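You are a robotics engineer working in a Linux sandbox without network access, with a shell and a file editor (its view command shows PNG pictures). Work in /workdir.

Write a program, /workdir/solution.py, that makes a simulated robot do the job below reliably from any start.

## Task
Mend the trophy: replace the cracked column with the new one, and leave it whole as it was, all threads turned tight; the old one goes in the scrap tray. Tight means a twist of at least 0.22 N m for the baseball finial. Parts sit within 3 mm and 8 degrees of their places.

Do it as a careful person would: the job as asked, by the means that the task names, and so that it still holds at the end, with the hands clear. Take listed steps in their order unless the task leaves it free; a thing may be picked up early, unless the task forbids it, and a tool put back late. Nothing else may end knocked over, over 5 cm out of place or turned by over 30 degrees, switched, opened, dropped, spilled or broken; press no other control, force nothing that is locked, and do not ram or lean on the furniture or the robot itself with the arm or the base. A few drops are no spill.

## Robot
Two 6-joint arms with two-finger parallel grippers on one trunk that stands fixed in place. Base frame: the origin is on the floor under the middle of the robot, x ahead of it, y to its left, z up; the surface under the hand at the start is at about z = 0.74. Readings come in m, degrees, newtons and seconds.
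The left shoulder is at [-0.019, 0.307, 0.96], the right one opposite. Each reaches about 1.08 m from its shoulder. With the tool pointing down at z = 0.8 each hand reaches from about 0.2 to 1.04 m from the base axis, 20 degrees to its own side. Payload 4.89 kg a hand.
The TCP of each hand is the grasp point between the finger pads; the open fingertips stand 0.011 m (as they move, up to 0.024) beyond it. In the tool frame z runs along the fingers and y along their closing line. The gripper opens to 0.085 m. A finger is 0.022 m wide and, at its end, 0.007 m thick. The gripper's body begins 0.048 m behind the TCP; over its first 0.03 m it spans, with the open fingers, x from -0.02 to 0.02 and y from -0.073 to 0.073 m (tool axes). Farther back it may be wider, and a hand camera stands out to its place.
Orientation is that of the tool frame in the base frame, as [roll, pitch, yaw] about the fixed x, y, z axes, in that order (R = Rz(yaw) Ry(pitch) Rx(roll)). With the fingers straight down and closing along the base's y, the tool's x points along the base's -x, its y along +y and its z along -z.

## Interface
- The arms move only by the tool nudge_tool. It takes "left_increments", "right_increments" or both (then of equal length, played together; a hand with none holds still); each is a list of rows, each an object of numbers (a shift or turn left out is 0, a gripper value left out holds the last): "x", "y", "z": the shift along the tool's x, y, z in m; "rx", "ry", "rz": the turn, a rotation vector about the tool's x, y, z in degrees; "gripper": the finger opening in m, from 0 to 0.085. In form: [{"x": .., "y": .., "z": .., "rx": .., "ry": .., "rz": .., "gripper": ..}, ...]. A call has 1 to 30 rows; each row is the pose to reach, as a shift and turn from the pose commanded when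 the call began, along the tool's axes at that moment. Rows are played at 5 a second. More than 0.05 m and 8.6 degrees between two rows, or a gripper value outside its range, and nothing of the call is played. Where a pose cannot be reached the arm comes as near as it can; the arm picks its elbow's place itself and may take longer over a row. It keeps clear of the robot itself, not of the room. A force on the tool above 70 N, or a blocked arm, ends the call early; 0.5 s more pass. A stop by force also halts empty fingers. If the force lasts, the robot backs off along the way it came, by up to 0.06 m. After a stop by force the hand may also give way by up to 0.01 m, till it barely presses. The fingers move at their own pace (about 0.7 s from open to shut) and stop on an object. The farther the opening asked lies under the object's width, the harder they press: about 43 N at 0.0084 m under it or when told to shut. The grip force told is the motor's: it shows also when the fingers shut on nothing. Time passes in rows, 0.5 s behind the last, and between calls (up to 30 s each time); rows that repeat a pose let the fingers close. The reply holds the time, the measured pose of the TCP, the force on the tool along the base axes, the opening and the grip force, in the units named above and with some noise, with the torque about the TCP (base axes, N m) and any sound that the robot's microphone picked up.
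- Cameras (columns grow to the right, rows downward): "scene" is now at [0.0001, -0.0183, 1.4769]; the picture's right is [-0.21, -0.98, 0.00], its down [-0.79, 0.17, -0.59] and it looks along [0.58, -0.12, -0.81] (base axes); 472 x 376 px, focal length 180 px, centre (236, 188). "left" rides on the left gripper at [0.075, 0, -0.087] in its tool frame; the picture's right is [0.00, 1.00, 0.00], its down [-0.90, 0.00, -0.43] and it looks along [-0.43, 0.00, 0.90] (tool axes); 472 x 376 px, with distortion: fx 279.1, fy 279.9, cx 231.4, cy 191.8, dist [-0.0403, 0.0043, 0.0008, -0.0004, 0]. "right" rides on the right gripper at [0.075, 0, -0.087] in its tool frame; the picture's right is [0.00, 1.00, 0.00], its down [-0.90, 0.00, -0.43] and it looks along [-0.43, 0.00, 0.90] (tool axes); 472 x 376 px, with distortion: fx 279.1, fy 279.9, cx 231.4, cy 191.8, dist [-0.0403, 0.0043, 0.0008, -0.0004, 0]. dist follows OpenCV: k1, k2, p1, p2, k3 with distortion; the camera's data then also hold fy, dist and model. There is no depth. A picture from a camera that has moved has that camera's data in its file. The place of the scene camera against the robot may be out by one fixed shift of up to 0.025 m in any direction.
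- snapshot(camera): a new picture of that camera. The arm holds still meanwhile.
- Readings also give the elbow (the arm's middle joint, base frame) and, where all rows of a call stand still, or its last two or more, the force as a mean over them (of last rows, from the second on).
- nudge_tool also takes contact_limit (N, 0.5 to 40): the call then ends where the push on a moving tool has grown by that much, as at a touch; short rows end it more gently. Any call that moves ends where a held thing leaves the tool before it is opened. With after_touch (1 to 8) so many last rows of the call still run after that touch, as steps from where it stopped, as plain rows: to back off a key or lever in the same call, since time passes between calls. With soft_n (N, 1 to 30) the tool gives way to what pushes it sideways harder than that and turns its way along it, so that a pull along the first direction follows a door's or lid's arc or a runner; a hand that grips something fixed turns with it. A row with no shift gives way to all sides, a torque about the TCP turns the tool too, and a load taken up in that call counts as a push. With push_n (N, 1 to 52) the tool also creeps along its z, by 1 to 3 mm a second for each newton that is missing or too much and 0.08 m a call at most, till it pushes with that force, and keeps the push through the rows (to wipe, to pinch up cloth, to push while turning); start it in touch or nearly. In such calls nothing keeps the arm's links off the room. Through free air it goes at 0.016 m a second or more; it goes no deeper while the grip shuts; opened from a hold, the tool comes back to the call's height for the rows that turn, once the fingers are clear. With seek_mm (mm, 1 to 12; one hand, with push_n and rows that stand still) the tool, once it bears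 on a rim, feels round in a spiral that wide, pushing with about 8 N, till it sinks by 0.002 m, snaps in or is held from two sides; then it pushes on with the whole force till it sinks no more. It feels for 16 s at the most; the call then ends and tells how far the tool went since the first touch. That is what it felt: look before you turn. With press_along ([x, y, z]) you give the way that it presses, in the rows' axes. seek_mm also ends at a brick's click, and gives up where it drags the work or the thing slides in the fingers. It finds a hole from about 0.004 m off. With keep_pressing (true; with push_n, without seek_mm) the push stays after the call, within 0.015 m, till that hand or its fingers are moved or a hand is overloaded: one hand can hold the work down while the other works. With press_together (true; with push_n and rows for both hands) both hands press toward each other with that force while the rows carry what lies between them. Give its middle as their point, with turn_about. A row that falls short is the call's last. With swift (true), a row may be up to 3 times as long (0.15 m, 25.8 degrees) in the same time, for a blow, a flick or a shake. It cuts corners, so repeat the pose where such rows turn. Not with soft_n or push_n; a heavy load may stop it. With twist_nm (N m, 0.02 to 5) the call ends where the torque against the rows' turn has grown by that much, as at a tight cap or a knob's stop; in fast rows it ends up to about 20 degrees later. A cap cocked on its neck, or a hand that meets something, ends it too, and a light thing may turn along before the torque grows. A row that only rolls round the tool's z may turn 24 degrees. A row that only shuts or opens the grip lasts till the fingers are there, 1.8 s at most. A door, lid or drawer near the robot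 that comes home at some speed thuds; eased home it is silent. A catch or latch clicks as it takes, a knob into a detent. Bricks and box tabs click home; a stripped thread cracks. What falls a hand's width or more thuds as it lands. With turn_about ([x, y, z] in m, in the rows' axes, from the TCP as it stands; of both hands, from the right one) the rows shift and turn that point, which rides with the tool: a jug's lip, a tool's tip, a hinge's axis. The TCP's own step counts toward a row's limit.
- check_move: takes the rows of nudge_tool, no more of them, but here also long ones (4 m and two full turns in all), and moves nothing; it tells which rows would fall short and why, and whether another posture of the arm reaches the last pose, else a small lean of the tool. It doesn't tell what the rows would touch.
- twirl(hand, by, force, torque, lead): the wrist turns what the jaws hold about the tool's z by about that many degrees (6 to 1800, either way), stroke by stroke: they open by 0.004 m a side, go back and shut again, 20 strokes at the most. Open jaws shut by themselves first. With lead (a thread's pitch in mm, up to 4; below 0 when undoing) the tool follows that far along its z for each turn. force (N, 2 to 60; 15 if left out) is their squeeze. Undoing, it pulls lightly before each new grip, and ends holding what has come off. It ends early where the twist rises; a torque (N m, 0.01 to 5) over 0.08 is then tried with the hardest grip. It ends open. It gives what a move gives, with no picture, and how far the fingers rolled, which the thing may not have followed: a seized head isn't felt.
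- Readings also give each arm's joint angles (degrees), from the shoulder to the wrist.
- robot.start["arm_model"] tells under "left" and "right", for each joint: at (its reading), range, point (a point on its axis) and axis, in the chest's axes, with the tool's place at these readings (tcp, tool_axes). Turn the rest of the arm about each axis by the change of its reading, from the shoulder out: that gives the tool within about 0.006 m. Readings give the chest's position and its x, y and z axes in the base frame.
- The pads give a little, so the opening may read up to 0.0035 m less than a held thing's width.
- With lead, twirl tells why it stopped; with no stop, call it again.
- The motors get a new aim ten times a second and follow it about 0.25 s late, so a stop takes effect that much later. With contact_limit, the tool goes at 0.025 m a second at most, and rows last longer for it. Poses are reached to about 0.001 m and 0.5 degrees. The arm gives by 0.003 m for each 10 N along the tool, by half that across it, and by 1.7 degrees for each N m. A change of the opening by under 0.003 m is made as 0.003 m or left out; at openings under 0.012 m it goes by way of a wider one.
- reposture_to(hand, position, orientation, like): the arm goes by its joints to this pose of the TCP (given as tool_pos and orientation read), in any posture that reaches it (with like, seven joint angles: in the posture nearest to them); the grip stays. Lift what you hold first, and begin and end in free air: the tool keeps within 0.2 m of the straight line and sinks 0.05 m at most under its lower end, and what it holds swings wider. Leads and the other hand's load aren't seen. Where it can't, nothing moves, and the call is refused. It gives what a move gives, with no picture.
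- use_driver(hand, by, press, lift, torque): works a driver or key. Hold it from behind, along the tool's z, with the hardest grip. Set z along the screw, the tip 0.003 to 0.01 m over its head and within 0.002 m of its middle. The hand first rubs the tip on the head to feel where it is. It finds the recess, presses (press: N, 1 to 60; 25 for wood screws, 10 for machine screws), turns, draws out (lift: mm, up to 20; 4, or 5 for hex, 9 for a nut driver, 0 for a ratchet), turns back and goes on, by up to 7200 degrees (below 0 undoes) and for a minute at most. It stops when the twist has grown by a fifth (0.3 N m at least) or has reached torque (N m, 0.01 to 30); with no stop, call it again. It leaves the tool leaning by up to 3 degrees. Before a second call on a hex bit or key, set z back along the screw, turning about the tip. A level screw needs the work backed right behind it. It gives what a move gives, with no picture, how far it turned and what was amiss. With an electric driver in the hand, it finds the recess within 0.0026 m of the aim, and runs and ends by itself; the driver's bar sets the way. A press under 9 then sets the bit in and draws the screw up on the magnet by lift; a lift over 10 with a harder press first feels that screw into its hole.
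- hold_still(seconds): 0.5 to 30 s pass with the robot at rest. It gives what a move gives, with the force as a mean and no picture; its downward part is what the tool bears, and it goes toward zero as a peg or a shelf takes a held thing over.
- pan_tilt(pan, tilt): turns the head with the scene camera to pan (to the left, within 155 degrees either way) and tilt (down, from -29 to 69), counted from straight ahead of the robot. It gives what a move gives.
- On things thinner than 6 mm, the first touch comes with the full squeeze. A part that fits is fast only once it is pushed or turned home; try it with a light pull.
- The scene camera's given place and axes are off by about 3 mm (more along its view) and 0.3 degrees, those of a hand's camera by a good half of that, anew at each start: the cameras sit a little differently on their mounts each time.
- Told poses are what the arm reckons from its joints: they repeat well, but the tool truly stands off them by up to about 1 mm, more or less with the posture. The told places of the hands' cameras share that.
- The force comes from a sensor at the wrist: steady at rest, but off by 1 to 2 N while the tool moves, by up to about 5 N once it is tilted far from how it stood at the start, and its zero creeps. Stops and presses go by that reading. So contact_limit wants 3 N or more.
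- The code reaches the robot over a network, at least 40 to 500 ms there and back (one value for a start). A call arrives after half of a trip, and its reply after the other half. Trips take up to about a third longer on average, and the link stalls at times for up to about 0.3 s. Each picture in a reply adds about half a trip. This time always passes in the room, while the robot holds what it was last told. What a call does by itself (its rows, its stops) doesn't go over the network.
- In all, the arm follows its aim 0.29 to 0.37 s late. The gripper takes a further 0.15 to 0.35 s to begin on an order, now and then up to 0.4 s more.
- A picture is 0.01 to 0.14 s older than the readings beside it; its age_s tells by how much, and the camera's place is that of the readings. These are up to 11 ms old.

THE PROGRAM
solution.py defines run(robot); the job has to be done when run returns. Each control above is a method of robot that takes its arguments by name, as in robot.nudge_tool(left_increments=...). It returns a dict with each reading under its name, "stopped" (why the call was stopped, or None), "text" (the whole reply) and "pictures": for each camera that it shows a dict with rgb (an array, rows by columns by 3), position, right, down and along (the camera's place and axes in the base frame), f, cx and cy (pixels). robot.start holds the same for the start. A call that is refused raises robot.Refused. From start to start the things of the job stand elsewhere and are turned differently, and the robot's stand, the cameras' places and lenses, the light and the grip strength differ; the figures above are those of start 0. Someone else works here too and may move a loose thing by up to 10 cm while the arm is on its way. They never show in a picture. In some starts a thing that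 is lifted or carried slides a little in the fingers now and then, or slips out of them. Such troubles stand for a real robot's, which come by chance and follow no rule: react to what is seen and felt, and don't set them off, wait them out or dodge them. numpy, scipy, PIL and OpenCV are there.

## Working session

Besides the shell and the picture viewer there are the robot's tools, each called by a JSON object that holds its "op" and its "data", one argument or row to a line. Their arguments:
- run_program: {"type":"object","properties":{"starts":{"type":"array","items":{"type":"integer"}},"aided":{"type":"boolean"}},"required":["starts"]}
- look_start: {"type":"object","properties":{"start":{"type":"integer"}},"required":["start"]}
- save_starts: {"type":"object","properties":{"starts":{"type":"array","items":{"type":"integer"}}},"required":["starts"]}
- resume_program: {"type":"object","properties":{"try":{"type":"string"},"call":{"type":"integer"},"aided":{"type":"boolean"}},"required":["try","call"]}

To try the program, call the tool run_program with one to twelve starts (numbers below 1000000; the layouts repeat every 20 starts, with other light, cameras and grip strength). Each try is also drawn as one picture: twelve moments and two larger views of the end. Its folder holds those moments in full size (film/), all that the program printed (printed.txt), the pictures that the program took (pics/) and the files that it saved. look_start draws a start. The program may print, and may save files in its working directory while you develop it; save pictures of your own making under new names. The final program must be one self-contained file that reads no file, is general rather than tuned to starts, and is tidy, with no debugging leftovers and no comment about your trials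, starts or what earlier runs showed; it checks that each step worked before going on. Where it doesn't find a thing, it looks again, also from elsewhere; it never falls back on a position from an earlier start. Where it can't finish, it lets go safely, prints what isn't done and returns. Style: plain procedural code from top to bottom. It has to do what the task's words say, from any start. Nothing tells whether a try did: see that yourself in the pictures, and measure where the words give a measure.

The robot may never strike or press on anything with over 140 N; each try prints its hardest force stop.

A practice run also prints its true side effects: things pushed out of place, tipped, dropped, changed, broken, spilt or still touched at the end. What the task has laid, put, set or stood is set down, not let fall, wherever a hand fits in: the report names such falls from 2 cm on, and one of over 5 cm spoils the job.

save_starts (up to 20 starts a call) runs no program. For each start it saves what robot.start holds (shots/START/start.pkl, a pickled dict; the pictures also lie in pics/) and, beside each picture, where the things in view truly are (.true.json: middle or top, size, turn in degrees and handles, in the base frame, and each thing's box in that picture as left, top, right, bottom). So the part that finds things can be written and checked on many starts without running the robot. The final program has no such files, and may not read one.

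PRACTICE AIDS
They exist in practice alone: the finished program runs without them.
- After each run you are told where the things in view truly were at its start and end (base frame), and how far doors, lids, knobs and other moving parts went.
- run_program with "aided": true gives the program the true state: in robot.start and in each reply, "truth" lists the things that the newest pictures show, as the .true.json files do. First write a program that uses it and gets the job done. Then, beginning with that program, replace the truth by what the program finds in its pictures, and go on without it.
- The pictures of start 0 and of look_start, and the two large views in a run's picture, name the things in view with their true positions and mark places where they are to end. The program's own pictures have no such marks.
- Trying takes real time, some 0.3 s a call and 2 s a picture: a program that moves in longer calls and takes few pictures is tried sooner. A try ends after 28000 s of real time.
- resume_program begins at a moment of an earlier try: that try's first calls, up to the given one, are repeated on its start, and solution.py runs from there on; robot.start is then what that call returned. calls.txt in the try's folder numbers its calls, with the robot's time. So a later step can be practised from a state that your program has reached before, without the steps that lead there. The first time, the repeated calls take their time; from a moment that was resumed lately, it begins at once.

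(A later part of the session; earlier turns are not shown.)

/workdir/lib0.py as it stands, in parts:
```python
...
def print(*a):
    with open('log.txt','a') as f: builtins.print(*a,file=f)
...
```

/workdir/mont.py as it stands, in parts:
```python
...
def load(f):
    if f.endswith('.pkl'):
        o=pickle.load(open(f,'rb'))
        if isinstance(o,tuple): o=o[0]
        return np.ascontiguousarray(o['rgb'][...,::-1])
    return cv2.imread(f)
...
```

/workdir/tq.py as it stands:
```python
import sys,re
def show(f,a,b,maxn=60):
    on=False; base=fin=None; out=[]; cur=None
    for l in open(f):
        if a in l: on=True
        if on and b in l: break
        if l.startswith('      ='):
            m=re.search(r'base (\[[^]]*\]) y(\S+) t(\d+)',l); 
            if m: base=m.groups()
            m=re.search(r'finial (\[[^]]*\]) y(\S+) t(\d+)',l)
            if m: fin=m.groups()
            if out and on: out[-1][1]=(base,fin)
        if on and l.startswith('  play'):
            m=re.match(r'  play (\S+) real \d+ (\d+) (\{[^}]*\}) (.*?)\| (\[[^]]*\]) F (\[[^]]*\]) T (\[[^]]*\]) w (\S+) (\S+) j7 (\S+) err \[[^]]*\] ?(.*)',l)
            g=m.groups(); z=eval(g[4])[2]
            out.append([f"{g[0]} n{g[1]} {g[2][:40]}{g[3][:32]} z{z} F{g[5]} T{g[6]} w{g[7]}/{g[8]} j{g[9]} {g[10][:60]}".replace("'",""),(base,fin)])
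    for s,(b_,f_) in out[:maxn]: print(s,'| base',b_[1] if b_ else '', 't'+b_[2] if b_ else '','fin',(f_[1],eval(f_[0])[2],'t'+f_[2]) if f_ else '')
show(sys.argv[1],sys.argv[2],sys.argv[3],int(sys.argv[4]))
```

```bash
cd /workdir; grep -n "LOOK" runs/008_start10/log.txt | tr '\n' ' '; echo; python3 tq.py runs/008_start10/log.txt "LOOK 001" "LOOK 009" 75 | cut -c1-200
```

```text
6:LOOK 001_A_right_none 77:LOOK 002_B_right_baseball-finial 338:LOOK 003_C_right_baseball-finial 
9.9 n2 {}  z1.025 F[0.08, -0.52, -0.11] T[0.09, 0.02, 0.01] w0.0605/0.0 j165.0  | base -113.0 t0 fin ('-113.0', 0.971, 't0')
11.1 n2 {}  z1.025 F[0.06, -0.57, -0.09] T[0.11, 0.01, 0.02] w0.0605/0.1 j165.0  | base -113.0 t0 fin ('-113.0', 0.971, 't0')
12.9 n5 {x: 0.0001, z: 0.043}  z0.9819 F[0.0, -0.2, -0.1] T[0.04, 0.01, 0.01] w0.0605/0.0 j165.0  | base -113.0 t0 fin ('-113.0', 0.971, 't0')
14.7 n2 {gripper: 0.023}  z0.9821 F[0.27, -0.6, 0.49] T[0.25, 0.02, -0.07] w0.0339/27.1 j164.9  | base -113.0 t0 fin ('-113.0', 0.971, 't0')
15.9 n2 {z: 0.005}  z0.982 F[-2.1, -1.3, 11.4] T[0.06, 0.0, 0.12] w0.0339/27.4 j164.9  | base -113.0 t0 fin ('-113.0', 0.971, 't0')
17.1 n2 {}  z0.982 F[-1.76, -1.65, 11.51] T[0.27, 0.03, 0.01] w0.0339/27.1 j164.9  | base -113.0 t0 fin ('-113.0', 0.971, 't0')
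18.3 n2 {}  z0.982 F[-1.77, -1.68, 11.41] T[0.24, 0.02, 0.0] w0.0339/26.8 j164.9  | base -113.0 t0 fin ('-113.0', 0.971, 't0')
19.3 n1 {rz: -8.0}  z0.9819 F[-1.3, -2.4, 12.0] T[0.15, 0.1, -0.12] w0.0339/26.8 j157.2  | base -113.0 t0 fin ('-106.0', 0.971, 't0')
20.5 n2 {}  z0.9819 F[-1.08, -2.19, 11.85] T[-0.01, 0.02, -0.06] w0.0339/26.6 j157.0  | base -113.0 t0 fin ('-105.0', 0.971, 't0')
21.7 n1 {rz: -8.0}  z0.9819 F[-1.6, -2.0, 11.6] T[0.09, 0.1, -0.07] w0.0339/27.0 j149.1  | base -113.0 t0 fin ('-98.0', 0.971, 't0')
22.9 n2 {}  z0.9819 F[-1.58, -2.13, 11.53] T[0.12, 0.08, -0.05] w0.0339/26.7 j149.0  | base -113.0 t0 fin ('-98.0', 0.971, 't0')
23.9 n1 {rz: -8.0}  z0.9819 F[-1.5, -1.9, 11.5] T[0.1, 0.07, -0.04] w0.0339/27.0 j141.2  | base -113.0 t0 fin ('-90.0', 0.971, 't0')
25.1 n2 {}  z0.9819 F[-1.16, -1.79, 11.71] T[0.07, 0.03, -0.02] w0.0339/27.3 j141.1  | base -113.0 t0 fin ('-90.0', 0.971, 't0')
26.1 n1 {rz: -8.0}  z0.982 F[-2.1, -1.7, 10.9] T[0.05, -0.01, -0.04] w0.0339/26.9 j133.1  | base -113.0 t0 fin ('-82.0', 0.971, 't0')
27.3 n2 {}  z0.982 F[-2.03, -1.74, 11.06] T[0.0, -0.02, -0.01] w0.0339/26.7 j133.0  | base -113.0 t0 fin ('-82.0', 0.971, 't0')
30.7 n13 {z: -0.0011, rz: -298.0}  z0.9832 F[-1.1, -1.9, 11.9] T[0.05, 0.18, -0.02] w0.0339/26.2 j-164.8  | base -113.0 t0 fin ('-144.0', 0.972, 't0')
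31.9 n2 {}  z0.9832 F[-1.32, -1.85, 11.54] T[0.09, 0.1, -0.01] w0.0339/26.9 j-164.9  | base -113.0 t0 fin ('-144.0', 0.972, 't0')
33.1 n2 {z: -0.0045}  z0.9833 F[-0.1, -1.0, 2.7] T[0.08, 0.01, -0.01] w0.0339/27.2 j-164.9  | base -113.0 t0 fin ('-144.0', 0.972, 't0')
34.5 n1 {gripper: 0.046}  z0.9832 F[0.28, -0.83, 0.78] T[0.13, 0.08, 0.01] w0.0464/0.1 j-164.9  | base -113.0 t0 fin ('-144.0', 0.972, 't0')
38.3 n15 {rz: 330.0}  z0.9827 F[0.0, -0.7, 0.3] T[0.1, 0.01, 0.0] w0.0464/0.1 j165.0  | base -113.0 t0 fin ('-144.0', 0.972, 't0')
39.3 n1 {x: 0.0001, y: 0.0009, z: -0.0005}  z0.9828 F[-0.2, -0.4, -0.3] T[0.07, -0.02, 0.01] w0.0464/0.1 j164.7  | base -113.0 t0 fin ('-144.0', 0.972, 't0')
40.9 n2 {gripper: 0.023}  z0.983 F[-0.74, 0.4, 0.56] T[0.0, 0.01, 0.01] w0.0344/28.8 j164.7  | base -113.0 t0 fin ('-144.0', 0.972, 't0')
44.7 n15 {z: -0.0011, rz: -330.0}  z0.9842 F[-3.1, -1.8, 0.6] T[0.13, 0.0, -0.02] w0.0344/29.6 j-165.2  | base -113.0 t0 fin ('-174.0', 0.973, 't0')
46.1 n1 {gripper: 0.046}  z0.9842 F[-0.83, -0.74, 0.12] T[0.1, -0.04, 0.02] w0.0461/0.1 j-165.2  | base -113.0 t0 fin ('-174.0', 0.973, 't0')
49.9 n15 {rz: 330.0}  z0.9844 F[-0.3, 0.1, 0.5] T[-0.01, -0.02, 0.01] w0.0461/0.1 j165.1  | base -113.0 t0 fin ('-174.0', 0.973, 't0')
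51.5 n2 {gripper: 0.023}  z0.9845 F[-1.01, 0.86, 0.54] T[-0.03, -0.06, 0.02] w0.0339/26.6 j165.0  | base -113.0 t0 fin ('-174.0', 0.973, 't0')
55.3 n15 {z: -0.0011, rz: -330.0}  z0.9856 F[0.2, 0.3, -0.1] T[0.02, 0.06, -0.03] w0.0339/27.2 j-164.9  | base -113.0 t0 fin ('156.0', 0.974, 't0')
56.5 n1 {gripper: 0.046}  z0.9856 F[0.49, -0.23, 0.02] T[0.11, 0.11, 0.01] w0.0464/0.1 j-164.9  | base -113.0 t0 fin ('156.0', 0.974, 't0')
60.3 n15 {rz: 330.0}  z0.9855 F[0.4, -0.7, -0.3] T[0.11, 0.08, 0.02] w0.0464/0.0 j164.9  | base -113.0 t0 fin ('156.0', 0.974, 't0')
61.3 n1 {x: 0.0002, y: -0.0005, z: 0.0001}  z0.9856 F[0.3, -0.3, -0.2] T[0.06, 0.04, 0.02] w0.0464/0.0 j164.9  | base -113.0 t0 fin ('156.0', 0.974, 't0')
62.9 n2 {gripper: 0.023}  z0.9857 F[-0.51, 0.56, 0.09] T[0.04, 0.06, 0.01] w0.0339/26.6 j164.9  | base -113.0 t0 fin ('156.0', 0.974, 't0')
66.7 n15 {z: -0.0011, rz: -330.0}  z0.9868 F[0.9, 0.2, -0.3] T[0.03, 0.11, -0.03] w0.0339/26.7 j-165.2  | base -113.0 t0 fin ('126.0', 0.976, 't0')
68.1 n1 {gripper: 0.046}  z0.9869 F[0.41, -0.02, -0.14] T[0.03, 0.1, 0.02] w0.0456/0.0 j-165.2  | base -113.0 t0 fin ('126.0', 0.976, 't0')
71.9 n15 {rz: 330.0}  z0.9863 F[0.6, -0.1, 0.2] T[0.02, 0.08, 0.01] w0.0456/0.1 j165.0  | base -113.0 t0 fin ('126.0', 0.976, 't0')
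72.9 n1 {x: 0.0001, y: -0.0004, z: -0.0003  z0.9863 F[-0.1, 0.1, -0.1] T[-0.01, -0.01, 0.01] w0.0456/0.1 j164.9  | base -113.0 t0 fin ('126.0', 0.976, 't0')
74.5 n2 {gripper: 0.023}  z0.9863 F[0.96, -1.14, 0.21] T[0.08, 0.05, 0.01] w0.0344/28.7 j164.9  | base -113.0 t0 fin ('127.0', 0.976, 't0')
78.4 n15 {z: -0.0011, rz: -330.0}  z0.9875 F[0.1, -3.5, -0.6] T[0.1, -0.03, -0.02] w0.0344/28.6 j-165.3  | base -113.0 t0 fin ('97.0', 0.977, 't0')
80.0 n1 {gripper: 0.046}  z0.9876 F[0.24, -1.24, -0.11] T[0.03, -0.01, 0.02] w0.0461/0.1 j-165.3  | base -113.0 t0 fin ('97.0', 0.977, 't0')
83.8 n15 {rz: 330.0}  z0.9876 F[0.1, 0.0, 0.6] T[0.01, 0.03, 0.0] w0.0461/0.1 j165.0  | base -113.0 t0 fin ('97.0', 0.977, 't0')
85.4 n2 {gripper: 0.023}  z0.9878 F[0.47, -0.69, 0.8] T[-0.01, 0.03, 0.01] w0.0344/28.3 j164.9  | base -113.0 t0 fin ('97.0', 0.977, 't0')
89.2 n15 {z: -0.0011, rz: -330.0}  z0.989 F[1.0, -3.2, -0.2] T[0.02, 0.1, -0.04] w0.0344/28.2 j-165.3  | base -112.0 t0 fin ('67.0', 0.978, 't0')
91.0 n1 {gripper: 0.046}  z0.989 F[0.9, -1.3, -0.11] T[0.03, 0.12, 0.0] w0.0456/0.0 j-164.9  | base -112.0 t0 fin ('67.0', 0.978, 't0')
94.8 n15 {rz: 330.0}  z0.9891 F[-0.1, 0.2, 0.6] T[-0.01, 0.0, 0.0] w0.0461/0.1 j165.1  | base -112.0 t0 fin ('67.0', 0.978, 't0')
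96.3 n2 {gripper: 0.023}  z0.9891 F[0.73, -0.95, 0.72] T[-0.05, 0.02, 0.0] w0.0339/28.1 j164.9  | base -112.0 t0 fin ('67.0', 0.978, 't0')
100.2 n15 {z: -0.0011, rz: -330.0}  z0.9899 F[-0.2, -0.6, -0.1] T[0.08, -0.05, 0.01] w0.0339/28.7 j-165.0  | base -112.0 t0 fin ('37.0', 0.979, 't0')
101.9 n4 {z: -0.02}  z1.01 F[-0.5, -0.1, -1.2] T[0.02, -0.06, 0.0] w0.0339/28.3 j-165.0  | base -112.0 t0 fin ('37.0', 0.999, 't0')
103.3 n2 {}  z1.0099 F[-0.21, 0.08, -1.26] T[-0.03, -0.04, 0.0] w0.0339/27.7 j-165.0  | base -112.0 t0 fin ('37.0', 0.999, 't0')
106.3 n15 {z: 0.03}{contact_limit: 3}  z0.9898 F[1.1, -0.1, 0.4] T[-0.04, 0.03, 0.01] w0.0339/28.2 j-165.1 STOP stopped in row 12 (right hand): the force on the tool c | base -112.0 t0 fin ('37.0', 0.
107.5 n2 {}  z0.99 F[1.78, -1.11, 0.72] T[-0.1, 0.09, 0.02] w0.0339/28.3 j-165.0  | base -112.0 t0 fin ('37.0', 0.979, 't0')
108.7 n2 {z: 0.0015}  z0.9899 F[2.7, -0.7, 3.3] T[-0.07, 0.09, 0.01] w0.0339/28.2 j-165.1  | base -112.0 t0 fin ('37.0', 0.979, 't0')
112.5 n15 {z: 0.0011, rz: 330.0}{twist_nm: 0.2}  z0.9886 F[1.3, -4.2, 3.5] T[0.07, 0.09, 0.05] w0.0339/28.3 j165.2  | base -113.0 t0 fin ('67.0', 0.977, 't0')
113.7 n2 {}  z0.9886 F[1.21, -4.32, 3.25] T[0.1, 0.08, 0.05] w0.0339/28.2 j165.3  | base -113.0 t0 fin ('66.0', 0.977, 't0')
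114.9 n2 {}  z0.9885 F[1.23, -4.27, 3.21] T[0.08, 0.07, 0.04] w0.0339/28.8 j165.3  | base -113.0 t0 fin ('66.0', 0.977, 't0')
116.1 n2 {z: -0.001}  z0.9886 F[1.1, -4.2, 1.2] T[0.13, 0.03, 0.04] w0.0339/27.9 j165.3  | base -113.0 t0 fin ('66.0', 0.977, 't0')
117.5 n1 {gripper: 0.046}  z0.9882 F[0.65, -1.67, 0.95] T[0.15, 0.07, 0.01] w0.0464/0.1 j165.0  | base -113.0 t0 fin ('67.0', 0.977, 't0')
121.3 n15 {rz: -330.0}  z0.9881 F[0.8, -0.2, -0.1] T[0.05, 0.11, 0.0] w0.0464/0.0 j-165.3  | base -113.0 t0 fin ('67.0', 0.977, 't0')
122.9 n2 {gripper: 0.023}  z0.9882 F[0.43, -0.94, 0.58] T[-0.02, 0.04, 0.0] w0.0344/28.5 j-165.2  | base -113.0 t0 fin ('67.0', 0.977, 't0')
124.1 n2 {z: 0.0015}  z0.9882 F[-0.1, -4.1, 3.3] T[0.07, 0.01, 0.0] w0.0344/28.9 j-165.2  | base -113.0 t0 fin ('67.0', 0.977, 't0')
127.9 n15 {z: 0.0011, rz: 330.0}{twist_nm: 0.2}  z0.9871 F[0.6, -3.8, 2.8] T[0.07, 0.13, 0.03] w0.0344/29.1 j165.1  | base -113.0 t0 fin ('96.0', 0.976, 't0')
129.1 n2 {}  z0.9871 F[0.71, -3.93, 2.86] T[0.08, 0.18, 0.02] w0.0344/28.6 j165.2  | base -113.0 t0 fin ('96.0', 0.976, 't0')
130.3 n2 {}  z0.9871 F[0.73, -3.85, 2.9] T[0.05, 0.16, 0.03] w0.0344/29.4 j165.2  | base -113.0 t0 fin ('96.0', 0.976, 't0')
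131.5 n2 {z: -0.0009}  z0.9871 F[0.8, -3.5, 3.1] T[0.01, 0.15, 0.02] w0.0344/28.6 j165.2  | base -113.0 t0 fin ('96.0', 0.976, 't0')
133.3 n1 {gripper: 0.046}  z0.9871 F[0.94, -0.41, 0.15] T[0.02, 0.14, -0.01] w0.0456/0.1 j165.4  | base -113.0 t0 fin ('96.0', 0.976, 't0')
137.1 n15 {rz: -330.4}  z0.9867 F[-0.1, 0.0, -0.7] T[0.03, -0.01, 0.01] w0.0456/0.1 j-165.4  | base -113.0 t0 fin ('96.0', 0.976, 't0')
138.2 n1 {x: 0.0002, y: 0.0005}  z0.9867 F[-0.1, -0.1, 0.0] T[0.01, 0.01, 0.0] w0.0456/0.0 j-165.4  | base -113.0 t0 fin ('96.0', 0.976, 't0')
139.8 n2 {gripper: 0.023}  z0.9869 F[-0.2, 0.77, 0.18] T[-0.05, -0.03, 0.0] w0.0344/29.4 j-165.4  | base -113.0 t0 fin ('96.0', 0.976, 't0')
141.1 n2 {z: 0.0015}  z0.9869 F[-0.6, 0.4, 2.5] T[-0.02, -0.03, 0.01] w0.0344/28.9 j-165.4  | base -113.0 t0 fin ('96.0', 0.976, 't0')
144.8 n15 {z: 0.0011, rz: 330.0}{twist_nm: 0.2}  z0.9856 F[-1.3, 0.2, 4.0] T[-0.02, 0.0, 0.04] w0.0344/28.8 j164.4  | base -113.0 t0 fin ('126.0', 0.975, 't0')
146.0 n2 {}  z0.9856 F[-1.13, 0.2, 4.37] T[0.0, 0.04, 0.05] w0.0344/28.6 j164.5  | base -113.0 t0 fin ('126.0', 0.975, 't0')
147.4 n2 {}  z0.9856 F[-1.2, 0.21, 4.33] T[-0.04, 0.09, 0.04] w0.0344/28.3 j164.5  | base -113.0 t0 fin ('126.0', 0.975, 't0')
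148.6 n2 {z: -0.0013}  z0.9856 F[0.0, 0.1, -0.6] T[0.01, 0.0, 0.05] w0.0344/28.3 j164.5  | base -113.0 t0 fin ('126.0', 0.975, 't0')
150.0 n1 {gripper: 0.046}  z0.9856 F[-0.13, 0.12, -0.34] T[0.0, 0.03, 0.02] w0.0461/0.0 j164.5  | base -113.0 t0 fin ('126.0', 0.975, 't0')
153.8 n15 {rz: -329.5}  z0.9852 F[0.1, -0.1, -0.6] T[0.03, 0.03, 0.0] w0.0461/0.1 j-165.2  | base -113.0 t0 fin ('126.0', 0.975, 't0')
155.6 n2 {gripper: 0.023}  z0.9854 F[-0.07, -0.19, 0.01] T[0.05, 0.02, -0.01] w0.0339/26.7 j-165.1  | base -113.0 t0 fin ('126.0', 0.975, 't0')
156.8 n2 {z: 0.0015}  z0.9854 F[-0.2, -0.4, 2.3] T[0.06, 0.02, 0.0] w0.0339/27.5 j-165.1  | base -113.0 t0 fin ('126.0', 0.975, 't0')
```

```bash
cd /workdir; python3 - <<'E'
import pickle,glob
for s in (7,27,12):
    f=sorted(glob.glob(f'runs/009_start{s}/00[1]*.pkl'))[0]
    pic,truth,st=pickle.load(open(f,'rb'))
    print(s)
    for t in truth: print('  ',{k:v for k,v in t.items() if k not in('box',)})
E
```

```text
7
   {'name': 'trophy base', 'centre': [0.35, -0.32, 0.849], 'size': [0.13, 0.09, 0.219], 'yaw': -56.0, 'tilt': 0, 'foot_top_z': [0.74, 0.959]}
   {'name': 'new column', 'centre': [0.475, -0.258, 0.775], 'size': [0.042, 0.042, 0.07], 'yaw': 43.0, 'tilt': 0, 'foot_top_z': [0.74, 0.81]}
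   {'name': 'column ring', 'centre': [0.35, -0.32, 0.853], 'size': [0.05, 0.05, 0.012], 'yaw': -56.0, 'tilt': 0, 'foot_top_z': [0.847, 0.859]}
   {'name': 'marble disc', 'centre': [0.35, -0.32, 0.866], 'size': [0.058, 0.058, 0.014], 'yaw': -56.0, 'tilt': 0, 'foot_top_z': [0.859, 0.873]}
   {'name': 'cup riser', 'centre': [0.35, -0.32, 0.886], 'size': [0.04, 0.04, 0.026], 'yaw': -56.0, 'tilt': 0, 'foot_top_z': [0.873, 0.899]}
   {'name': 'trophy urn', 'centre': [0.35, -0.32, 0.923], 'size': [0.091, 0.057, 0.048], 'yaw': -56.0, 'tilt': 0, 'foot_top_z': [0.899, 0.947]}
   {'name': 'baseball finial', 'centre': [0.35, -0.32, 0.971], 'size': [0.035, 0.035, 0.048], 'yaw': -56.0, 'tilt': 0, 'foot_top_z': [0.947, 0.995]}
   {'name': 'cracked column', 'centre': [0.35, -0.32, 0.812], 'size': [0.042, 0.042, 0.07], 'yaw': -56.0, 'tilt': 0, 'foot_top_z': [0.777, 0.847]}
   {'name': 'scrap', 'top': [0.41, 0.09, 0.744], 'size': [0.134, 0.164], 'yaw': -90.0}
27
   {'name': 'trophy base', 'centre': [0.348, -0.324, 0.849], 'size': [0.13, 0.09, 0.219], 'yaw': -52.0, 'tilt': 0, 'foot_top_z': [0.74, 0.959]}
   {'name': 'new column', 'centre': [0.475, -0.258, 0.775], 'size': [0.042, 0.042, 0.07], 'yaw': 43.0, 'tilt': 0, 'foot_top_z': [0.74, 0.81]}
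   {'name': 'column ring', 'centre': [0.348, -0.324, 0.853], 'size': [0.05, 0.05, 0.012], 'yaw': -52.0, 'tilt': 0, 'foot_top_z': [0.847, 0.859]}
   {'name': 'marble disc', 'centre': [0.348, -0.324, 0.866], 'size': [0.058, 0.058, 0.014], 'yaw': -52.0, 'tilt': 0, 'foot_top_z': [0.859, 0.873]}
   {'name': 'cup riser', 'centre': [0.348, -0.324, 0.886], 'size': [0.04, 0.04, 0.026], 'yaw': -52.0, 'tilt': 0, 'foot_top_z': [0.873, 0.899]}
   {'name': 'trophy urn', 'centre': [0.348, -0.324, 0.923], 'size': [0.091, 0.057, 0.048], 'yaw': -52.0, 'tilt': 0, 'foot_top_z': [0.899, 0.947]}
   {'name': 'baseball finial', 'centre': [0.348, -0.324, 0.971], 'size': [0.035, 0.035, 0.048], 'yaw': -52.0, 'tilt': 0, 'foot_top_z': [0.947, 0.995]}
   {'name': 'cracked column', 'centre': [0.348, -0.324, 0.812], 'size': [0.042, 0.042, 0.07], 'yaw': -52.0, 'tilt': 0, 'foot_top_z': [0.777, 0.847]}
   {'name': 'scrap', 'top': [0.41, 0.09, 0.744], 'size': [0.134, 0.164], 'yaw': -90.0}
12
   {'name': 'trophy base', 'centre': [0.431, -0.166, 0.849], 'size': [0.13, 0.09, 0.219], 'yaw': -86.0, 'tilt': 0, 'foot_top_z': [0.74, 0.959]}
   {'name': 'new column', 'centre': [0.543, -0.146, 0.775], 'size': [0.042, 0.042, 0.07], 'yaw': -153.0, 'tilt': 0, 'foot_top_z': [0.74, 0.81]}
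   {'name': 'column ring', 'centre': [0.431, -0.166, 0.853], 'size': [0.05, 0.05, 0.012], 'yaw': -86.0, 'tilt': 0, 'foot_top_z': [0.847, 0.859]}
   {'name': 'marble disc', 'centre': [0.431, -0.166, 0.866], 'size': [0.058, 0.058, 0.014], 'yaw': -86.0, 'tilt': 0, 'foot_top_z': [0.859, 0.873]}
   {'name': 'cup riser', 'centre': [0.431, -0.166, 0.886], 'size': [0.04, 0.04, 0.026], 'yaw': -86.0, 'tilt': 0, 'foot_top_z': [0.873, 0.899]}
   {'name': 'trophy urn', 'centre': [0.431, -0.166, 0.923], 'size': [0.091, 0.057, 0.048], 'yaw': -86.0, 'tilt': 0, 'foot_top_z': [0.899, 0.947]}
   {'name': 'baseball finial', 'centre': [0.431, -0.166, 0.971], 'size': [0.035, 0.035, 0.048], 'yaw': -86.0, 'tilt': 0, 'foot_top_z': [0.947, 0.995]}
   {'name': 'cracked column', 'centre': [0.431, -0.166, 0.812], 'size': [0.042, 0.042, 0.07], 'yaw': -86.0, 'tilt': 0, 'foot_top_z': [0.777, 0.847]}
   {'name': 'scrap', 'top': [0.467, 0.046, 0.744], 'size': [0.134, 0.164], 'yaw': -166.0}
   {'name': 'scrap tray', 'centre': [0.467, 0.046, 0.755], 'size': [0.14, 0.17, 0.03], 'yaw': -166.0, 'tilt': 0, 'foot_top_z': [0.74, 0.77]}
   {'name': 'trophy leaflet', 'centre': [0.74, -0.132, 0.873], 'size': [0.42, 0.193, 0.265], 'yaw': -73.0, 'tilt': 0, 'foot_top_z': [0.74, 1.005]}
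```

```bash
cd /workdir; python3 tq.py runs/008_start10/log.txt "LOOK 001" "LOOK 009" 400 | tail -n +88 | cut -c1-170 | awk 'NR<=110'
```

```text
184.7 n1 {gripper: 0.046}  z0.9827 F[0.3, -0.49, 0.45] T[0.13, 0.03, 0.0] w0.0464/0.1 j165.3  | base -113.0 t0 fin ('-174.0', 0.973, 't0')
188.4 n15 {rz: -330.3}  z0.9809 F[0.3, 0.0, -0.2] T[0.01, 0.07, 0.0] w0.0464/0.1 j-165.1  | base -113.0 t0 fin ('-174.0', 0.973, 't0')
190.0 n2 {gripper: 0.023}  z0.9811 F[0.71, -0.64, 0.01] T[0.03, 0.16, -0.01] w0.0344/27.9 j-165.0  | base -113.0 t0 fin ('-174.0', 0.973, 't0')
191.2 n2 {z: 0.0045}  z0.9811 F[-0.7, -1.6, 9.0] T[0.05, 0.17, 0.0] w0.0344/27.7 j-165.0  | base -113.0 t0 fin ('-174.0', 0.973, 't0')
197.6 n28 {z: 0.0011, rz: 330.0}{twist_nm: 0.15}  z0.9796 F[-1.3, -1.3, 9.2] T[0.03, 0.08, 0.03] w0.0344/27.2 j164.8  | base -113.0 t0 fin ('-144.0', 0.972, 't0')
198.8 n2 {}  z0.9796 F[-1.2, -1.47, 9.17] T[0.05, 0.06, 0.04] w0.0344/27.6 j164.8  | base -113.0 t0 fin ('-144.0', 0.972, 't0')
200.0 n2 {}  z0.9796 F[-1.12, -1.47, 9.13] T[0.05, 0.07, 0.02] w0.0344/27.5 j164.8  | base -113.0 t0 fin ('-144.0', 0.972, 't0')
201.2 n2 {z: -0.0027}  z0.9796 F[-0.4, -0.9, 4.6] T[0.05, 0.01, 0.01] w0.0344/27.4 j164.8  | base -113.0 t0 fin ('-144.0', 0.972, 't0')
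203.0 n1 {gripper: 0.046}  z0.9796 F[0.22, -0.45, 0.05] T[0.06, 0.03, 0.0] w0.0461/0.1 j164.8  | base -113.0 t0 fin ('-144.0', 0.972, 't0')
206.8 n15 {rz: -329.8}  z0.9782 F[0.2, -0.8, -0.6] T[0.14, 0.03, 0.01] w0.0461/0.0 j-165.1  | base -113.0 t0 fin ('-144.0', 0.972, 't0')
208.4 n2 {gripper: 0.023}  z0.9783 F[0.12, -0.73, -0.05] T[0.13, 0.05, 0.01] w0.0339/27.3 j-165.0  | base -113.0 t0 fin ('-144.0', 0.972, 't0')
209.6 n2 {z: 0.0045}  z0.9783 F[-1.3, -1.5, 9.1] T[0.1, 0.12, 0.03] w0.0339/27.3 j-165.0  | base -113.0 t0 fin ('-144.0', 0.972, 't0')
213.8 n28 {z: 0.0011, rz: 330.0}{twist_nm: 0.15}  z0.9774 F[1.1, 0.6, 1.1] T[-0.13, 0.24, -0.25] w0.0336/27.2 j23.9 STOP stopped in row 18 (right hand): the torque grew b
215.0 n2 {}  z0.9774 F[1.07, 0.25, -0.01] T[-0.35, 0.16, -0.06] w0.0336/27.3 j23.4  | base -113.0 t0 fin ('27.0', 0.971, 't0')
216.2 n2 {}  z0.9773 F[0.95, 0.17, -0.2] T[0.03, 0.12, 0.05] w0.0336/26.6 j23.3  | base -113.0 t0 fin ('27.0', 0.971, 't0')
217.4 n2 {z: 0.0046}  z0.9773 F[-0.5, -0.3, 7.3] T[-0.05, 0.11, 0.05] w0.0336/27.1 j23.2  | base -113.0 t0 fin ('27.0', 0.971, 't0')
218.4 n1 {rz: 8.0}  z0.9772 F[-2.0, -1.3, 9.6] T[-0.01, 0.01, 0.45] w0.0336/27.3 j30.2  | base -113.0 t0 fin ('20.0', 0.971, 't0')
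219.6 n2 {}  z0.9772 F[-1.78, -1.05, 9.24] T[0.13, -0.01, 0.24] w0.0336/27.1 j30.4  | base -113.0 t0 fin ('20.0', 0.971, 't0')
220.6 n1 {rz: 8.0}  z0.9767 F[-1.0, -0.6, 8.8] T[-0.18, 0.05, 0.5] w0.0339/27.8 j38.2  | base -113.0 t0 fin ('15.0', 0.971, 't0')
221.8 n2 {}  z0.9767 F[-1.46, -0.77, 8.63] T[-0.16, 0.03, 0.36] w0.0339/28.1 j38.4  | base -113.0 t0 fin ('15.0', 0.971, 't0')
222.8 n1 {rz: 8.0}  z0.9763 F[-0.7, -2.2, 9.0] T[0.02, -0.03, 0.5] w0.0344/29.3 j46.0  | base -113.0 t0 fin ('14.0', 0.971, 't0')
224.0 n2 {}  z0.9763 F[-0.85, -2.08, 8.9] T[0.01, 0.02, 0.34] w0.0344/28.3 j46.2  | base -113.0 t0 fin ('14.0', 0.971, 't0')
225.0 n1 {rz: 8.0}  z0.9758 F[0.7, -1.7, 5.9] T[-0.01, 0.11, 0.34] w0.0344/28.1 j54.5  | base -113.0 t0 fin ('13.0', 0.971, 't0')
226.2 n2 {}  z0.9758 F[-1.09, -1.24, 7.13] T[-0.09, 0.22, 0.15] w0.0344/28.1 j54.7  | base -113.0 t0 fin ('13.0', 0.971, 't0')
227.2 n1 {rz: 8.0}  z0.975 F[-0.4, -1.2, 6.4] T[-0.06, 0.11, 0.46] w0.0336/27.4 j62.3  | base -113.0 t0 fin ('13.0', 0.971, 't0')
228.4 n2 {}  z0.975 F[-0.49, -1.16, 6.31] T[0.02, -0.02, 0.31] w0.0336/27.5 j62.5  | base -113.0 t0 fin ('13.0', 0.971, 't0')
229.4 n1 {rz: 8.0}  z0.9746 F[0.0, 0.0, 4.6] T[-0.13, 0.06, 0.49] w0.0339/27.7 j70.3  | base -115.0 t0 fin ('11.0', 0.971, 't0')
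230.6 n2 {}  z0.9746 F[0.19, 0.14, 4.66] T[-0.27, 0.37, 0.31] w0.0339/27.5 j70.5  | base -115.0 t0 fin ('10.0', 0.971, 't0')
231.6 n1 {rz: 8.0}  z0.9744 F[-0.1, -0.4, 4.7] T[-0.15, 0.18, 0.39] w0.0339/27.3 j78.4  | base -115.0 t0 fin ('10.0', 0.971, 't0')
232.8 n2 {}  z0.9744 F[0.22, -0.58, 5.39] T[-0.05, 0.13, 0.21] w0.0339/27.6 j78.7  | base -115.0 t0 fin ('10.0', 0.971, 't0')
233.8 n1 {rz: 8.0}  z0.9739 F[0.6, 1.1, 2.0] T[-0.16, 0.16, 0.49] w0.0336/27.7 j86.2  | base -115.0 t0 fin ('10.0', 0.971, 't0')
235.0 n2 {}  z0.9739 F[0.24, 1.59, 2.46] T[-0.18, 0.26, 0.35] w0.0336/27.6 j86.5  | base -116.0 t0 fin ('9.0', 0.971, 't0')
236.0 n1 {rz: 8.0}  z0.9735 F[-0.4, 0.2, 3.9] T[-0.03, -0.01, 0.55] w0.0344/28.5 j94.1  | base -116.0 t0 fin ('8.0', 0.971, 't0')
237.2 n2 {}  z0.9735 F[-0.2, -0.02, 3.5] T[-0.06, 0.22, 0.39] w0.0344/28.2 j94.5  | base -116.0 t0 fin ('8.0', 0.971, 't0')
238.2 n1 {rz: 8.0}  z0.9733 F[0.2, -0.2, 2.9] T[0.04, 0.03, 0.43] w0.0344/28.6 j102.2  | base -116.0 t0 fin ('7.0', 0.971, 't0')
239.4 n2 {}  z0.9733 F[0.35, -0.2, 2.74] T[0.1, 0.0, 0.34] w0.0344/28.9 j102.4  | base -116.0 t0 fin ('7.0', 0.971, 't0')
240.6 n1 {rz: 8.0}  z0.9731 F[0.4, -0.4, -0.2] T[0.09, 0.0, 0.33] w0.0339/27.8 j110.4  | base -116.0 t0 fin ('7.0', 0.971, 't0')
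241.7 n2 {}  z0.9731 F[0.35, -0.17, 0.34] T[-0.03, 0.32, 0.2] w0.0339/27.5 j110.5  | base -116.0 t0 fin ('7.0', 0.971, 't0')
242.8 n1 {rz: 8.0}  z0.973 F[-0.1, -0.9, 0.5] T[0.12, -0.27, 0.38] w0.0339/26.9 j118.6  | base -118.0 t0 fin ('4.0', 0.971, 't0')
243.9 n2 {}  z0.973 F[-0.26, -1.01, 0.39] T[0.17, -0.27, 0.29] w0.0339/26.7 j118.7  | base -118.0 t0 fin ('4.0', 0.971, 't0')
245.2 n2 {z: -0.0001}  z0.973 F[0.7, -0.9, 0.0] T[0.16, -0.26, 0.26] w0.0339/26.7 j118.8  | base -118.0 t0 fin ('4.0', 0.971, 't0')
246.5 n1 {gripper: 0.046}  z0.973 F[-0.07, -0.37, 0.08] T[0.01, 0.06, -0.01] w0.0464/0.1 j119.3  | base -118.0 t0 fin ('4.0', 0.971, 't0')
249.9 n13 {rz: -284.3}  z0.9729 F[0.4, 0.7, 0.3] T[-0.09, 0.07, 0.01] w0.0464/0.1 j-165.5  | base -118.0 t0 fin ('4.0', 0.971, 't0')
251.8 n2 {gripper: 0.023}  z0.9731 F[0.48, -0.06, 0.53] T[0.15, 0.08, 0.03] w0.0344/27.1 j-165.4  | base -118.0 t0 fin ('4.0', 0.971, 't0')
253.0 n2 {z: 0.0045}  z0.973 F[-0.7, -0.6, 11.1] T[-0.08, 0.19, -0.01] w0.0344/27.2 j-165.5  | base -118.0 t0 fin ('4.0', 0.971, 't0')
253.9 n28 {z: 0.0011, rz: 330.0}{twist_nm: 0.15}  z0.9725 F[0.8, 1.7, -0.4] T[-0.15, 0.12, -0.38] w0.0344/27.3 j-164.6 STOP stopped in row 2 (right hand): the torque grew
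255.1 n2 {}  z0.9725 F[-0.04, 0.73, 0.49] T[-0.04, 0.06, 0.02] w0.0344/26.9 j-165.1  | base -116.0 t0 fin ('7.0', 0.971, 't0')
256.3 n2 {}  z0.9725 F[-0.52, 0.73, -0.05] T[-0.13, 0.04, 0.04] w0.0344/27.2 j-165.2  | base -116.0 t0 fin ('7.0', 0.971, 't0')
257.5 n2 {z: 0.0045}  z0.9725 F[-2.5, -1.0, 9.0] T[0.11, -0.01, -0.03] w0.0344/27.2 j-165.2  | base -116.0 t0 fin ('7.0', 0.971, 't0')
258.5 n1 {rz: 8.0}  z0.9719 F[0.3, -1.4, 6.9] T[0.08, 0.09, 0.3] w0.0336/26.3 j-157.8  | base -116.0 t0 fin ('7.0', 0.971, 't0')
259.7 n2 {}  z0.9719 F[-2.18, -0.97, 8.36] T[-0.1, -0.03, 0.19] w0.0336/25.7 j-157.7  | base -116.0 t0 fin ('7.0', 0.971, 't0')
260.9 n1 {rz: 8.0}  z0.9713 F[-1.6, -0.4, 6.6] T[0.06, 0.02, 0.38] w0.0336/25.6 j-150.1  | base -116.0 t0 fin ('7.0', 0.971, 't0')
262.1 n2 {}  z0.9713 F[-1.86, -0.33, 6.74] T[-0.17, 0.06, 0.29] w0.0336/25.5 j-149.9  | base -116.0 t0 fin ('7.0', 0.971, 't0')
263.1 n1 {rz: 8.0}  z0.9708 F[0.3, -0.4, 5.1] T[0.12, 0.12, 0.33] w0.0336/25.5 j-142.3  | base -116.0 t0 fin ('7.0', 0.971, 't0')
264.3 n2 {}  z0.9708 F[0.12, 0.11, 5.22] T[0.18, 0.06, 0.23] w0.0336/25.0 j-142.2  | base -116.0 t0 fin ('6.0', 0.971, 't0')
265.3 n1 {rz: 8.0}  z0.9703 F[-0.3, -0.1, 3.4] T[-0.14, 0.01, 0.53] w0.0339/25.8 j-134.2  | base -116.0 t0 fin ('6.0', 0.971, 't0')
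266.5 n2 {}  z0.9703 F[-0.45, -0.55, 3.56] T[-0.1, 0.11, 0.42] w0.0339/25.6 j-134.0  | base -116.0 t0 fin ('6.0', 0.971, 't0')
267.5 n1 {rz: 8.0}  z0.9699 F[0.1, -2.2, 3.5] T[0.0, 0.02, 0.45] w0.0344/27.2 j-126.0  | base -116.0 t0 fin ('6.0', 0.971, 't0')
268.7 n2 {}  z0.9699 F[0.16, -1.84, 3.16] T[-0.02, 0.03, 0.37] w0.0339/27.0 j-125.8  | base -116.0 t0 fin ('6.0', 0.971, 't0')
269.7 n1 {rz: 8.0}  z0.9692 F[-0.2, -0.4, 2.8] T[-0.04, 0.04, 0.41] w0.0352/27.6 j-118.0  | base -119.0 t0 fin ('2.0', 0.971, 't0')
270.9 n2 {}  z0.9691 F[-0.1, -0.55, 3.09] T[-0.14, 0.1, 0.31] w0.0352/27.5 j-117.8  | base -119.0 t0 fin ('2.0', 0.971, 't0')
271.9 n1 {rz: 8.0}  z0.9689 F[0.9, -0.7, 3.2] T[0.01, 0.12, 0.34] w0.0339/26.9 j-109.9  | base -119.0 t0 fin ('2.0', 0.971, 't0')
273.0 n2 {}  z0.9689 F[0.73, -0.93, 2.92] T[0.05, 0.07, 0.27] w0.0339/26.7 j-109.7  | base -119.0 t0 fin ('2.0', 0.971, 't0')
274.2 n1 {rz: 8.0}  z0.9686 F[-0.3, 0.3, 0.8] T[-0.13, -0.02, 0.43] w0.0339/26.7 j-101.8  | base -119.0 t0 fin ('2.0', 0.971, 't0')
275.4 n2 {}  z0.9686 F[-0.16, 0.57, 0.24] T[-0.07, 0.0, 0.32] w0.0339/26.4 j-101.7  | base -119.0 t0 fin ('2.0', 0.971, 't0')
276.3 n1 {rz: 8.0}  z0.9686 F[0.0, -0.5, 0.6] T[-0.14, 0.14, 0.38] w0.0339/26.2 j-94.0  | base -119.0 t0 fin ('1.0', 0.971, 't0')
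277.5 n2 {}  z0.9686 F[-0.47, -0.72, 0.23] T[-0.1, 0.07, 0.27] w0.0339/25.7 j-93.9  | base -119.0 t0 fin ('1.0', 0.971, 't0')
278.6 n1 {rz: 8.0}  z0.9685 F[0.2, -0.2, 0.1] T[-0.04, 0.1, 0.44] w0.0336/26.6 j-85.8  | base -119.0 t0 fin ('1.0', 0.971, 't0')
279.7 n2 {}  z0.9684 F[0.39, 0.32, -0.12] T[-0.12, 0.13, 0.26] w0.0336/25.5 j-85.7  | base -119.0 t0 fin ('1.0', 0.971, 't0')
280.7 n1 {rz: 8.0}  z0.9684 F[-0.9, -1.0, 0.1] T[0.11, 0.06, 0.29] w0.0339/26.1 j-78.0  | base -124.0 t0 fin ('-4.0', 0.971, 't0')
281.9 n2 {}  z0.9684 F[-0.8, -0.94, -0.07] T[0.11, 0.08, 0.29] w0.0339/26.3 j-77.9  | base -124.0 t0 fin ('-4.0', 0.971, 't0')
282.9 n1 {rz: 8.0}  z0.9682 F[-0.2, -0.3, -0.2] T[0.02, 0.06, 0.27] w0.0339/26.5 j-69.8  | base -130.0 t0 fin ('-10.0', 0.971, 't0')
284.1 n2 {}  z0.9682 F[0.01, -0.45, -0.46] T[0.01, 0.0, 0.17] w0.0339/26.3 j-69.8  | base -130.0 t0 fin ('-10.0', 0.971, 't0')
285.3 n2 {z: 0.0001}  z0.9682 F[0.3, -0.3, -0.3] T[-0.12, 0.06, 0.22] w0.0339/26.4 j-69.8  | base -130.0 t0 fin ('-11.0', 0.971, 't0')
286.7 n1 {gripper: 0.046}  z0.9682 F[-0.02, -0.11, -0.48] T[0.02, 0.04, 0.01] w0.0456/0.1 j-69.3  | base -130.0 t0 fin ('-11.0', 0.971, 't0')
288.5 n5 {rz: -95.7}  z0.9682 F[0.7, -0.1, -0.4] T[0.03, 0.12, 0.0] w0.0456/0.1 j-165.1  | base -130.0 t0 fin ('-11.0', 0.971, 't0')
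289.5 n1 {x: -0.0006, y: -0.0003}  z0.9682 F[0.2, -0.2, -0.3] T[0.05, 0.03, 0.0] w0.0456/0.1 j-164.9  | base -130.0 t0 fin ('-11.0', 0.971, 't0')
291.1 n2 {gripper: 0.023}  z0.9683 F[0.32, 0.46, -0.04] T[0.19, 0.06, 0.02] w0.0336/27.1 j-165.0  | base -130.0 t0 fin ('-11.0', 0.971, 't0')
292.3 n2 {z: 0.0045}  z0.9683 F[-1.2, -0.6, 8.3] T[0.08, 0.09, 0.03] w0.0336/27.0 j-165.0  | base -130.0 t0 fin ('-11.0', 0.971, 't0')
293.3 n28 {z: 0.0011, rz: 330.0}{twist_nm: 0.15}  z0.9673 F[0.1, 0.9, 0.2] T[-0.06, -0.1, -0.11] w0.0344/27.5 j-164.1 STOP stopped in row 2 (right hand): the torque grew 
295.4 n2 {}  z0.9674 F[-0.09, 0.86, 0.21] T[-0.05, -0.13, -0.04] w0.0344/28.1 j-164.3  | base -130.0 t0 fin ('-6.0', 0.971, 't0')
297.4 n2 {}  z0.9674 F[-1.07, 0.75, -0.45] T[-0.02, -0.17, -0.02] w0.0344/27.8 j-164.3  | base -130.0 t0 fin ('-6.0', 0.971, 't0')
298.6 n2 {z: 0.0046}  z0.9673 F[-2.6, 0.0, 3.0] T[-0.13, -0.03, -0.01] w0.0344/27.8 j-164.3  | base -130.0 t0 fin ('-6.0', 0.971, 't0')
299.6 n1 {rz: 8.0}  z0.9672 F[-2.0, -1.0, 2.5] T[0.02, 0.05, 0.12] w0.0344/27.8 j-156.6  | base -130.0 t0 fin ('-13.0', 0.971, 't0')
300.8 n2 {}  z0.9672 F[-2.03, -0.97, 3.01] T[0.04, 0.0, 0.08] w0.0344/26.9 j-156.6  | base -130.0 t0 fin ('-14.0', 0.971, 't0')
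301.8 n1 {rz: 8.0}  z0.9671 F[-2.6, 0.4, 2.4] T[-0.11, -0.04, 0.13] w0.0347/27.4 j-148.7  | base -130.0 t0 fin ('-21.0', 0.971, 't0')
303.0 n2 {}  z0.9671 F[-2.78, 0.12, 2.56] T[-0.06, -0.06, 0.1] w0.0347/27.3 j-148.6  | base -130.0 t0 fin ('-21.0', 0.971, 't0')
304.0 n1 {rz: 8.0}  z0.9671 F[-1.7, -0.2, 4.2] T[-0.2, 0.1, 0.18] w0.0344/27.1 j-140.9  | base -131.0 t0 fin ('-29.0', 0.971, 't0')
305.2 n2 {}  z0.9671 F[-2.12, 0.02, 4.02] T[-0.21, 0.07, 0.15] w0.0344/27.6 j-140.7  | base -131.0 t0 fin ('-29.0', 0.971, 't0')
306.2 n1 {rz: 8.0}  z0.9672 F[-2.4, -0.6, 3.8] T[-0.26, -0.03, 0.18] w0.0344/28.0 j-132.6  | base -131.0 t0 fin ('-37.0', 0.971, 't0')
307.4 n2 {}  z0.9672 F[-2.2, -0.36, 3.68] T[-0.32, -0.01, 0.12] w0.0344/27.4 j-132.5  | base -131.0 t0 fin ('-37.0', 0.971, 't0')
308.4 n1 {rz: 8.0}  z0.9672 F[-1.9, 0.2, 3.2] T[-0.31, 0.06, 0.18] w0.0344/27.9 j-124.8  | base -131.0 t0 fin ('-45.0', 0.971, 't0')
309.6 n2 {}  z0.9671 F[-2.04, 0.1, 3.36] T[-0.26, 0.04, 0.13] w0.0344/28.2 j-124.7  | base -131.0 t0 fin ('-45.0', 0.971, 't0')
310.6 n1 {rz: 8.0}  z0.9671 F[-1.8, 0.2, 4.1] T[-0.3, 0.06, 0.18] w0.0344/27.7 j-116.7  | base -131.0 t0 fin ('-53.0', 0.971, 't0')
311.8 n2 {}  z0.9671 F[-1.76, 0.23, 3.44] T[-0.29, 0.06, 0.14] w0.0344/27.8 j-116.6  | base -131.0 t0 fin ('-53.0', 0.971, 't0')
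312.8 n1 {rz: 8.0}  z0.967 F[-1.6, -0.3, 4.2] T[-0.2, 0.09, 0.2] w0.0344/28.1 j-108.7  | base -131.0 t0 fin ('-61.0', 0.971, 't0')
314.0 n2 {}  z0.967 F[-1.6, 0.07, 3.75] T[-0.23, 0.03, 0.15] w0.0344/27.8 j-108.6  | base -131.0 t0 fin ('-61.0', 0.971, 't0')
315.0 n1 {rz: 8.0}  z0.9669 F[-0.9, 0.4, 3.2] T[-0.26, 0.14, 0.21] w0.0347/26.9 j-100.8  | base -131.0 t0 fin ('-69.0', 0.971, 't0')
316.1 n2 {}  z0.9669 F[-1.25, 0.33, 3.18] T[-0.17, 0.07, 0.16] w0.0347/27.2 j-100.7  | base -131.0 t0 fin ('-69.0', 0.971, 't0')
317.1 n1 {rz: 8.0}  z0.967 F[-0.6, -0.2, 3.4] T[-0.14, 0.12, 0.24] w0.0344/27.4 j-92.9  | base -131.0 t0 fin ('-77.0', 0.971, 't0')
318.3 n2 {}  z0.967 F[-0.61, 0.04, 3.28] T[-0.13, 0.14, 0.17] w0.0344/27.5 j-92.8  | base -131.0 t0 fin ('-77.0', 0.971, 't0')
319.3 n1 {rz: 8.0}  z0.967 F[-0.6, 0.3, 3.5] T[-0.18, 0.18, 0.24] w0.0344/28.2 j-85.1  | base -131.0 t0 fin ('-85.0', 0.971, 't0')
320.5 n2 {}  z0.967 F[-0.37, 0.13, 3.98] T[-0.19, 0.16, 0.18] w0.0344/27.7 j-85.0  | base -131.0 t0 fin ('-85.0', 0.971, 't0')
321.5 n1 {rz: 8.0}  z0.967 F[0.4, 0.7, 2.7] T[-0.21, 0.26, 0.28] w0.0344/27.8 j-76.9  | base -131.0 t0 fin ('-93.0', 0.971, 't0')
322.7 n2 {}  z0.967 F[0.44, 0.72, 2.49] T[-0.22, 0.32, 0.21] w0.0344/28.1 j-76.8  | base -131.0 t0 fin ('-93.0', 0.971, 't0')
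323.7 n1 {rz: 8.0}  z0.9669 F[0.3, 0.5, 2.5] T[-0.16, 0.32, 0.28] w0.0344/28.0 j-68.9  | base -131.0 t0 fin ('-101.0', 0.971, 't0')
324.9 n2 {}  z0.9669 F[0.35, 0.22, 2.22] T[-0.1, 0.27, 0.23] w0.0344/27.7 j-68.8  | base -131.0 t0 fin ('-101.0', 0.971, 't0')
326.1 n2 {z: -0.0007}  z0.9669 F[0.2, 0.2, 2.4] T[-0.09, 0.27, 0.16] w0.0344/27.9 j-68.7  | base -131.0 t0 fin ('-101.0', 0.971, 't0')
328.4 n1 {gripper: 0.046}  z0.9638 F[0.02, 0.41, 0.56] T[0.06, -0.02, 0.01] w0.0461/0.1 j-68.7  | base -131.0 t0 fin ('-101.0', 0.971, 't0')
330.2 n5 {rz: -96.3}  z0.9637 F[0.3, 0.3, 0.0] T[-0.03, 0.06, 0.01] w0.0461/0.1 j-165.2  | base -131.0 t0 fin ('-101.0', 0.971, 't0')
```

```bash
cd /workdir; ls runs/007_start0/*.pkl | xargs -n1 basename | tr '\n' ' '; echo; ls runs/005_start3/*.pkl | xargs -n1 basename | tr '\n' ' '; cat mont.py; ls my | tr '\n' ' '
```

```text
001_survey_scene_none.pkl 002_survey_right_none.pkl 003_ball_right_none.pkl 004_ball_right_none.pkl 005_ball_right_none.pkl 006_ball_right_none.pkl 007_ball_right_none.pkl 008_ball_in_right_none.pkl 009_off_right_baseball-finial.pkl 010_before_down_right_baseball-finial.pkl 011_down_right_none.pkl 012_before_off_right_none.pkl 013_near_off_right_none.pkl 014_off_right_trophy-urn.pkl 015_before_down_right_trophy-urn.pkl 016_down_right_none.pkl 017_before_off_right_none.pkl 018_near_off_right_none.pkl 019_off_right_cup-riser.pkl 020_before_down_right_cup-riser.pkl 021_down_right_none.pkl 022_before_off_right_none.pkl 023_near_off_right_none.pkl 024_off_right_marble-disc.pkl 025_before_down_right_marble-disc.pkl 026_down_right_none.pkl 027_before_off_right_none.pkl 028_near_off_right_none.pkl 029_off_right_column-ring.pkl 030_before_down_right_column-ring.pkl 031_down_right_none.pkl 032_before_off_right_none.pkl 033_near_off_right_none.pkl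 034_off_right_cracked-column.pkl 035_tray_scene_cracked-column.pkl 036_before_down_right_cracked-column.pkl 037_down_right_none.pkl 038_before_up_right_none.pkl 039_at_up_right_none.pkl 040_up_right_new-column.pkl 041_over_high_right_new-column.pkl 042_over_right_new-column.pkl 043_entered_right_new-column.pkl 044_seated_right_new-column.pkl 045_near_on_right_none.pkl 046_on_right_none.pkl 047_before_up_right_none.pkl 048_at_up_right_none.pkl 049_up_right_column-ring.pkl 050_over_high_right_column-ring.pkl 051_over_right_column-ring.pkl 052_entered_right_column-ring.pkl 053_seated_right_column-ring.pkl 054_near_on_right_none.pkl 055_on_right_none.pkl 056_before_up_right_none.pkl 057_at_up_right_none.pkl 058_up_right_marble-disc.pkl 059_over_high_right_marble-disc.pkl 060_over_right_marble-disc.pkl 061_entered_right_marble-disc.pkl 062_seated_right_marble-disc.pkl 063_trouble_scene_marble-disc.pkl 064_trouble_right_marble-disc.pkl 
cracked_hand0.pkl cracked_hand1.pkl cracked_table.pkl cracked_top.pkl cracked_up.pkl disc_hand0.pkl disc_hand1.pkl disc_table.pkl disc_top.pkl disc_up.pkl fin_free.pkl fin_hand.pkl fin_table.pkl fin_up.pkl ring_hand0.pkl ring_hand1.pkl ring_table.pkl ring_top.pkl ring_up.pkl riser_hand0.pkl riser_hand1.pkl riser_table.pkl riser_top.pkl riser_up.pkl rod0.pkl rod1.pkl rod2.pkl scene1.pkl urn_hand0.pkl urn_table.pkl urn_top.pkl urn_up.pkl import sys,pickle,cv2,numpy as np
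def load(f):
    if f.endswith('.pkl'):
        o=pickle.load(open(f,'rb'))
        if isinstance(o,tuple): o=o[0]
        return np.ascontiguousarray(o['rgb'][...,::-1])
    return cv2.imread(f)
def mont(files,out,cols=2,scale=2,rot=True,crop=None):
    ims=[]
    for f in files:
        im=load(f) if isinstance(f,str) else f
        if crop: im=im[crop[1]:crop[3],crop[0]:crop[2]]
        if rot: im=im[::-1,::-1]
        im=cv2.resize(im,None,fx=scale,fy=scale,interpolation=cv2.INTER_CUBIC)
        if isinstance(f,str): cv2.putText(im,f.split('/')[-1],(4,14),0,0.5,(0,255,255),1)
        ims.append(im)
    while len(ims)%cols: ims.append(ims[0]*0)
    cv2.imwrite(out,np.vstack([np.hstack(ims[i:i+cols]) for i in range(0,len(ims),cols)]))
if __name__=='__main__':
    mont(sys.argv[5:],sys.argv[1],int(sys.argv[2]),float(sys.argv[3]),int(sys.argv[4]))
a.png all_left.png all_right.png all_scene.png b.png 
```

```bash
cd /workdir; d=runs/007_start0; python3 mont.py my/a.png 4 1 1 $d/003*.pkl $d/005*.pkl $d/008*.pkl $d/009*.pkl $d/012*.pkl $d/013*.pkl $d/014*.pkl $d/016*.pkl $d/017*.pkl $d/019*.pkl $d/021*.pkl $d/022*.pkl
```

```text
(no output)
```

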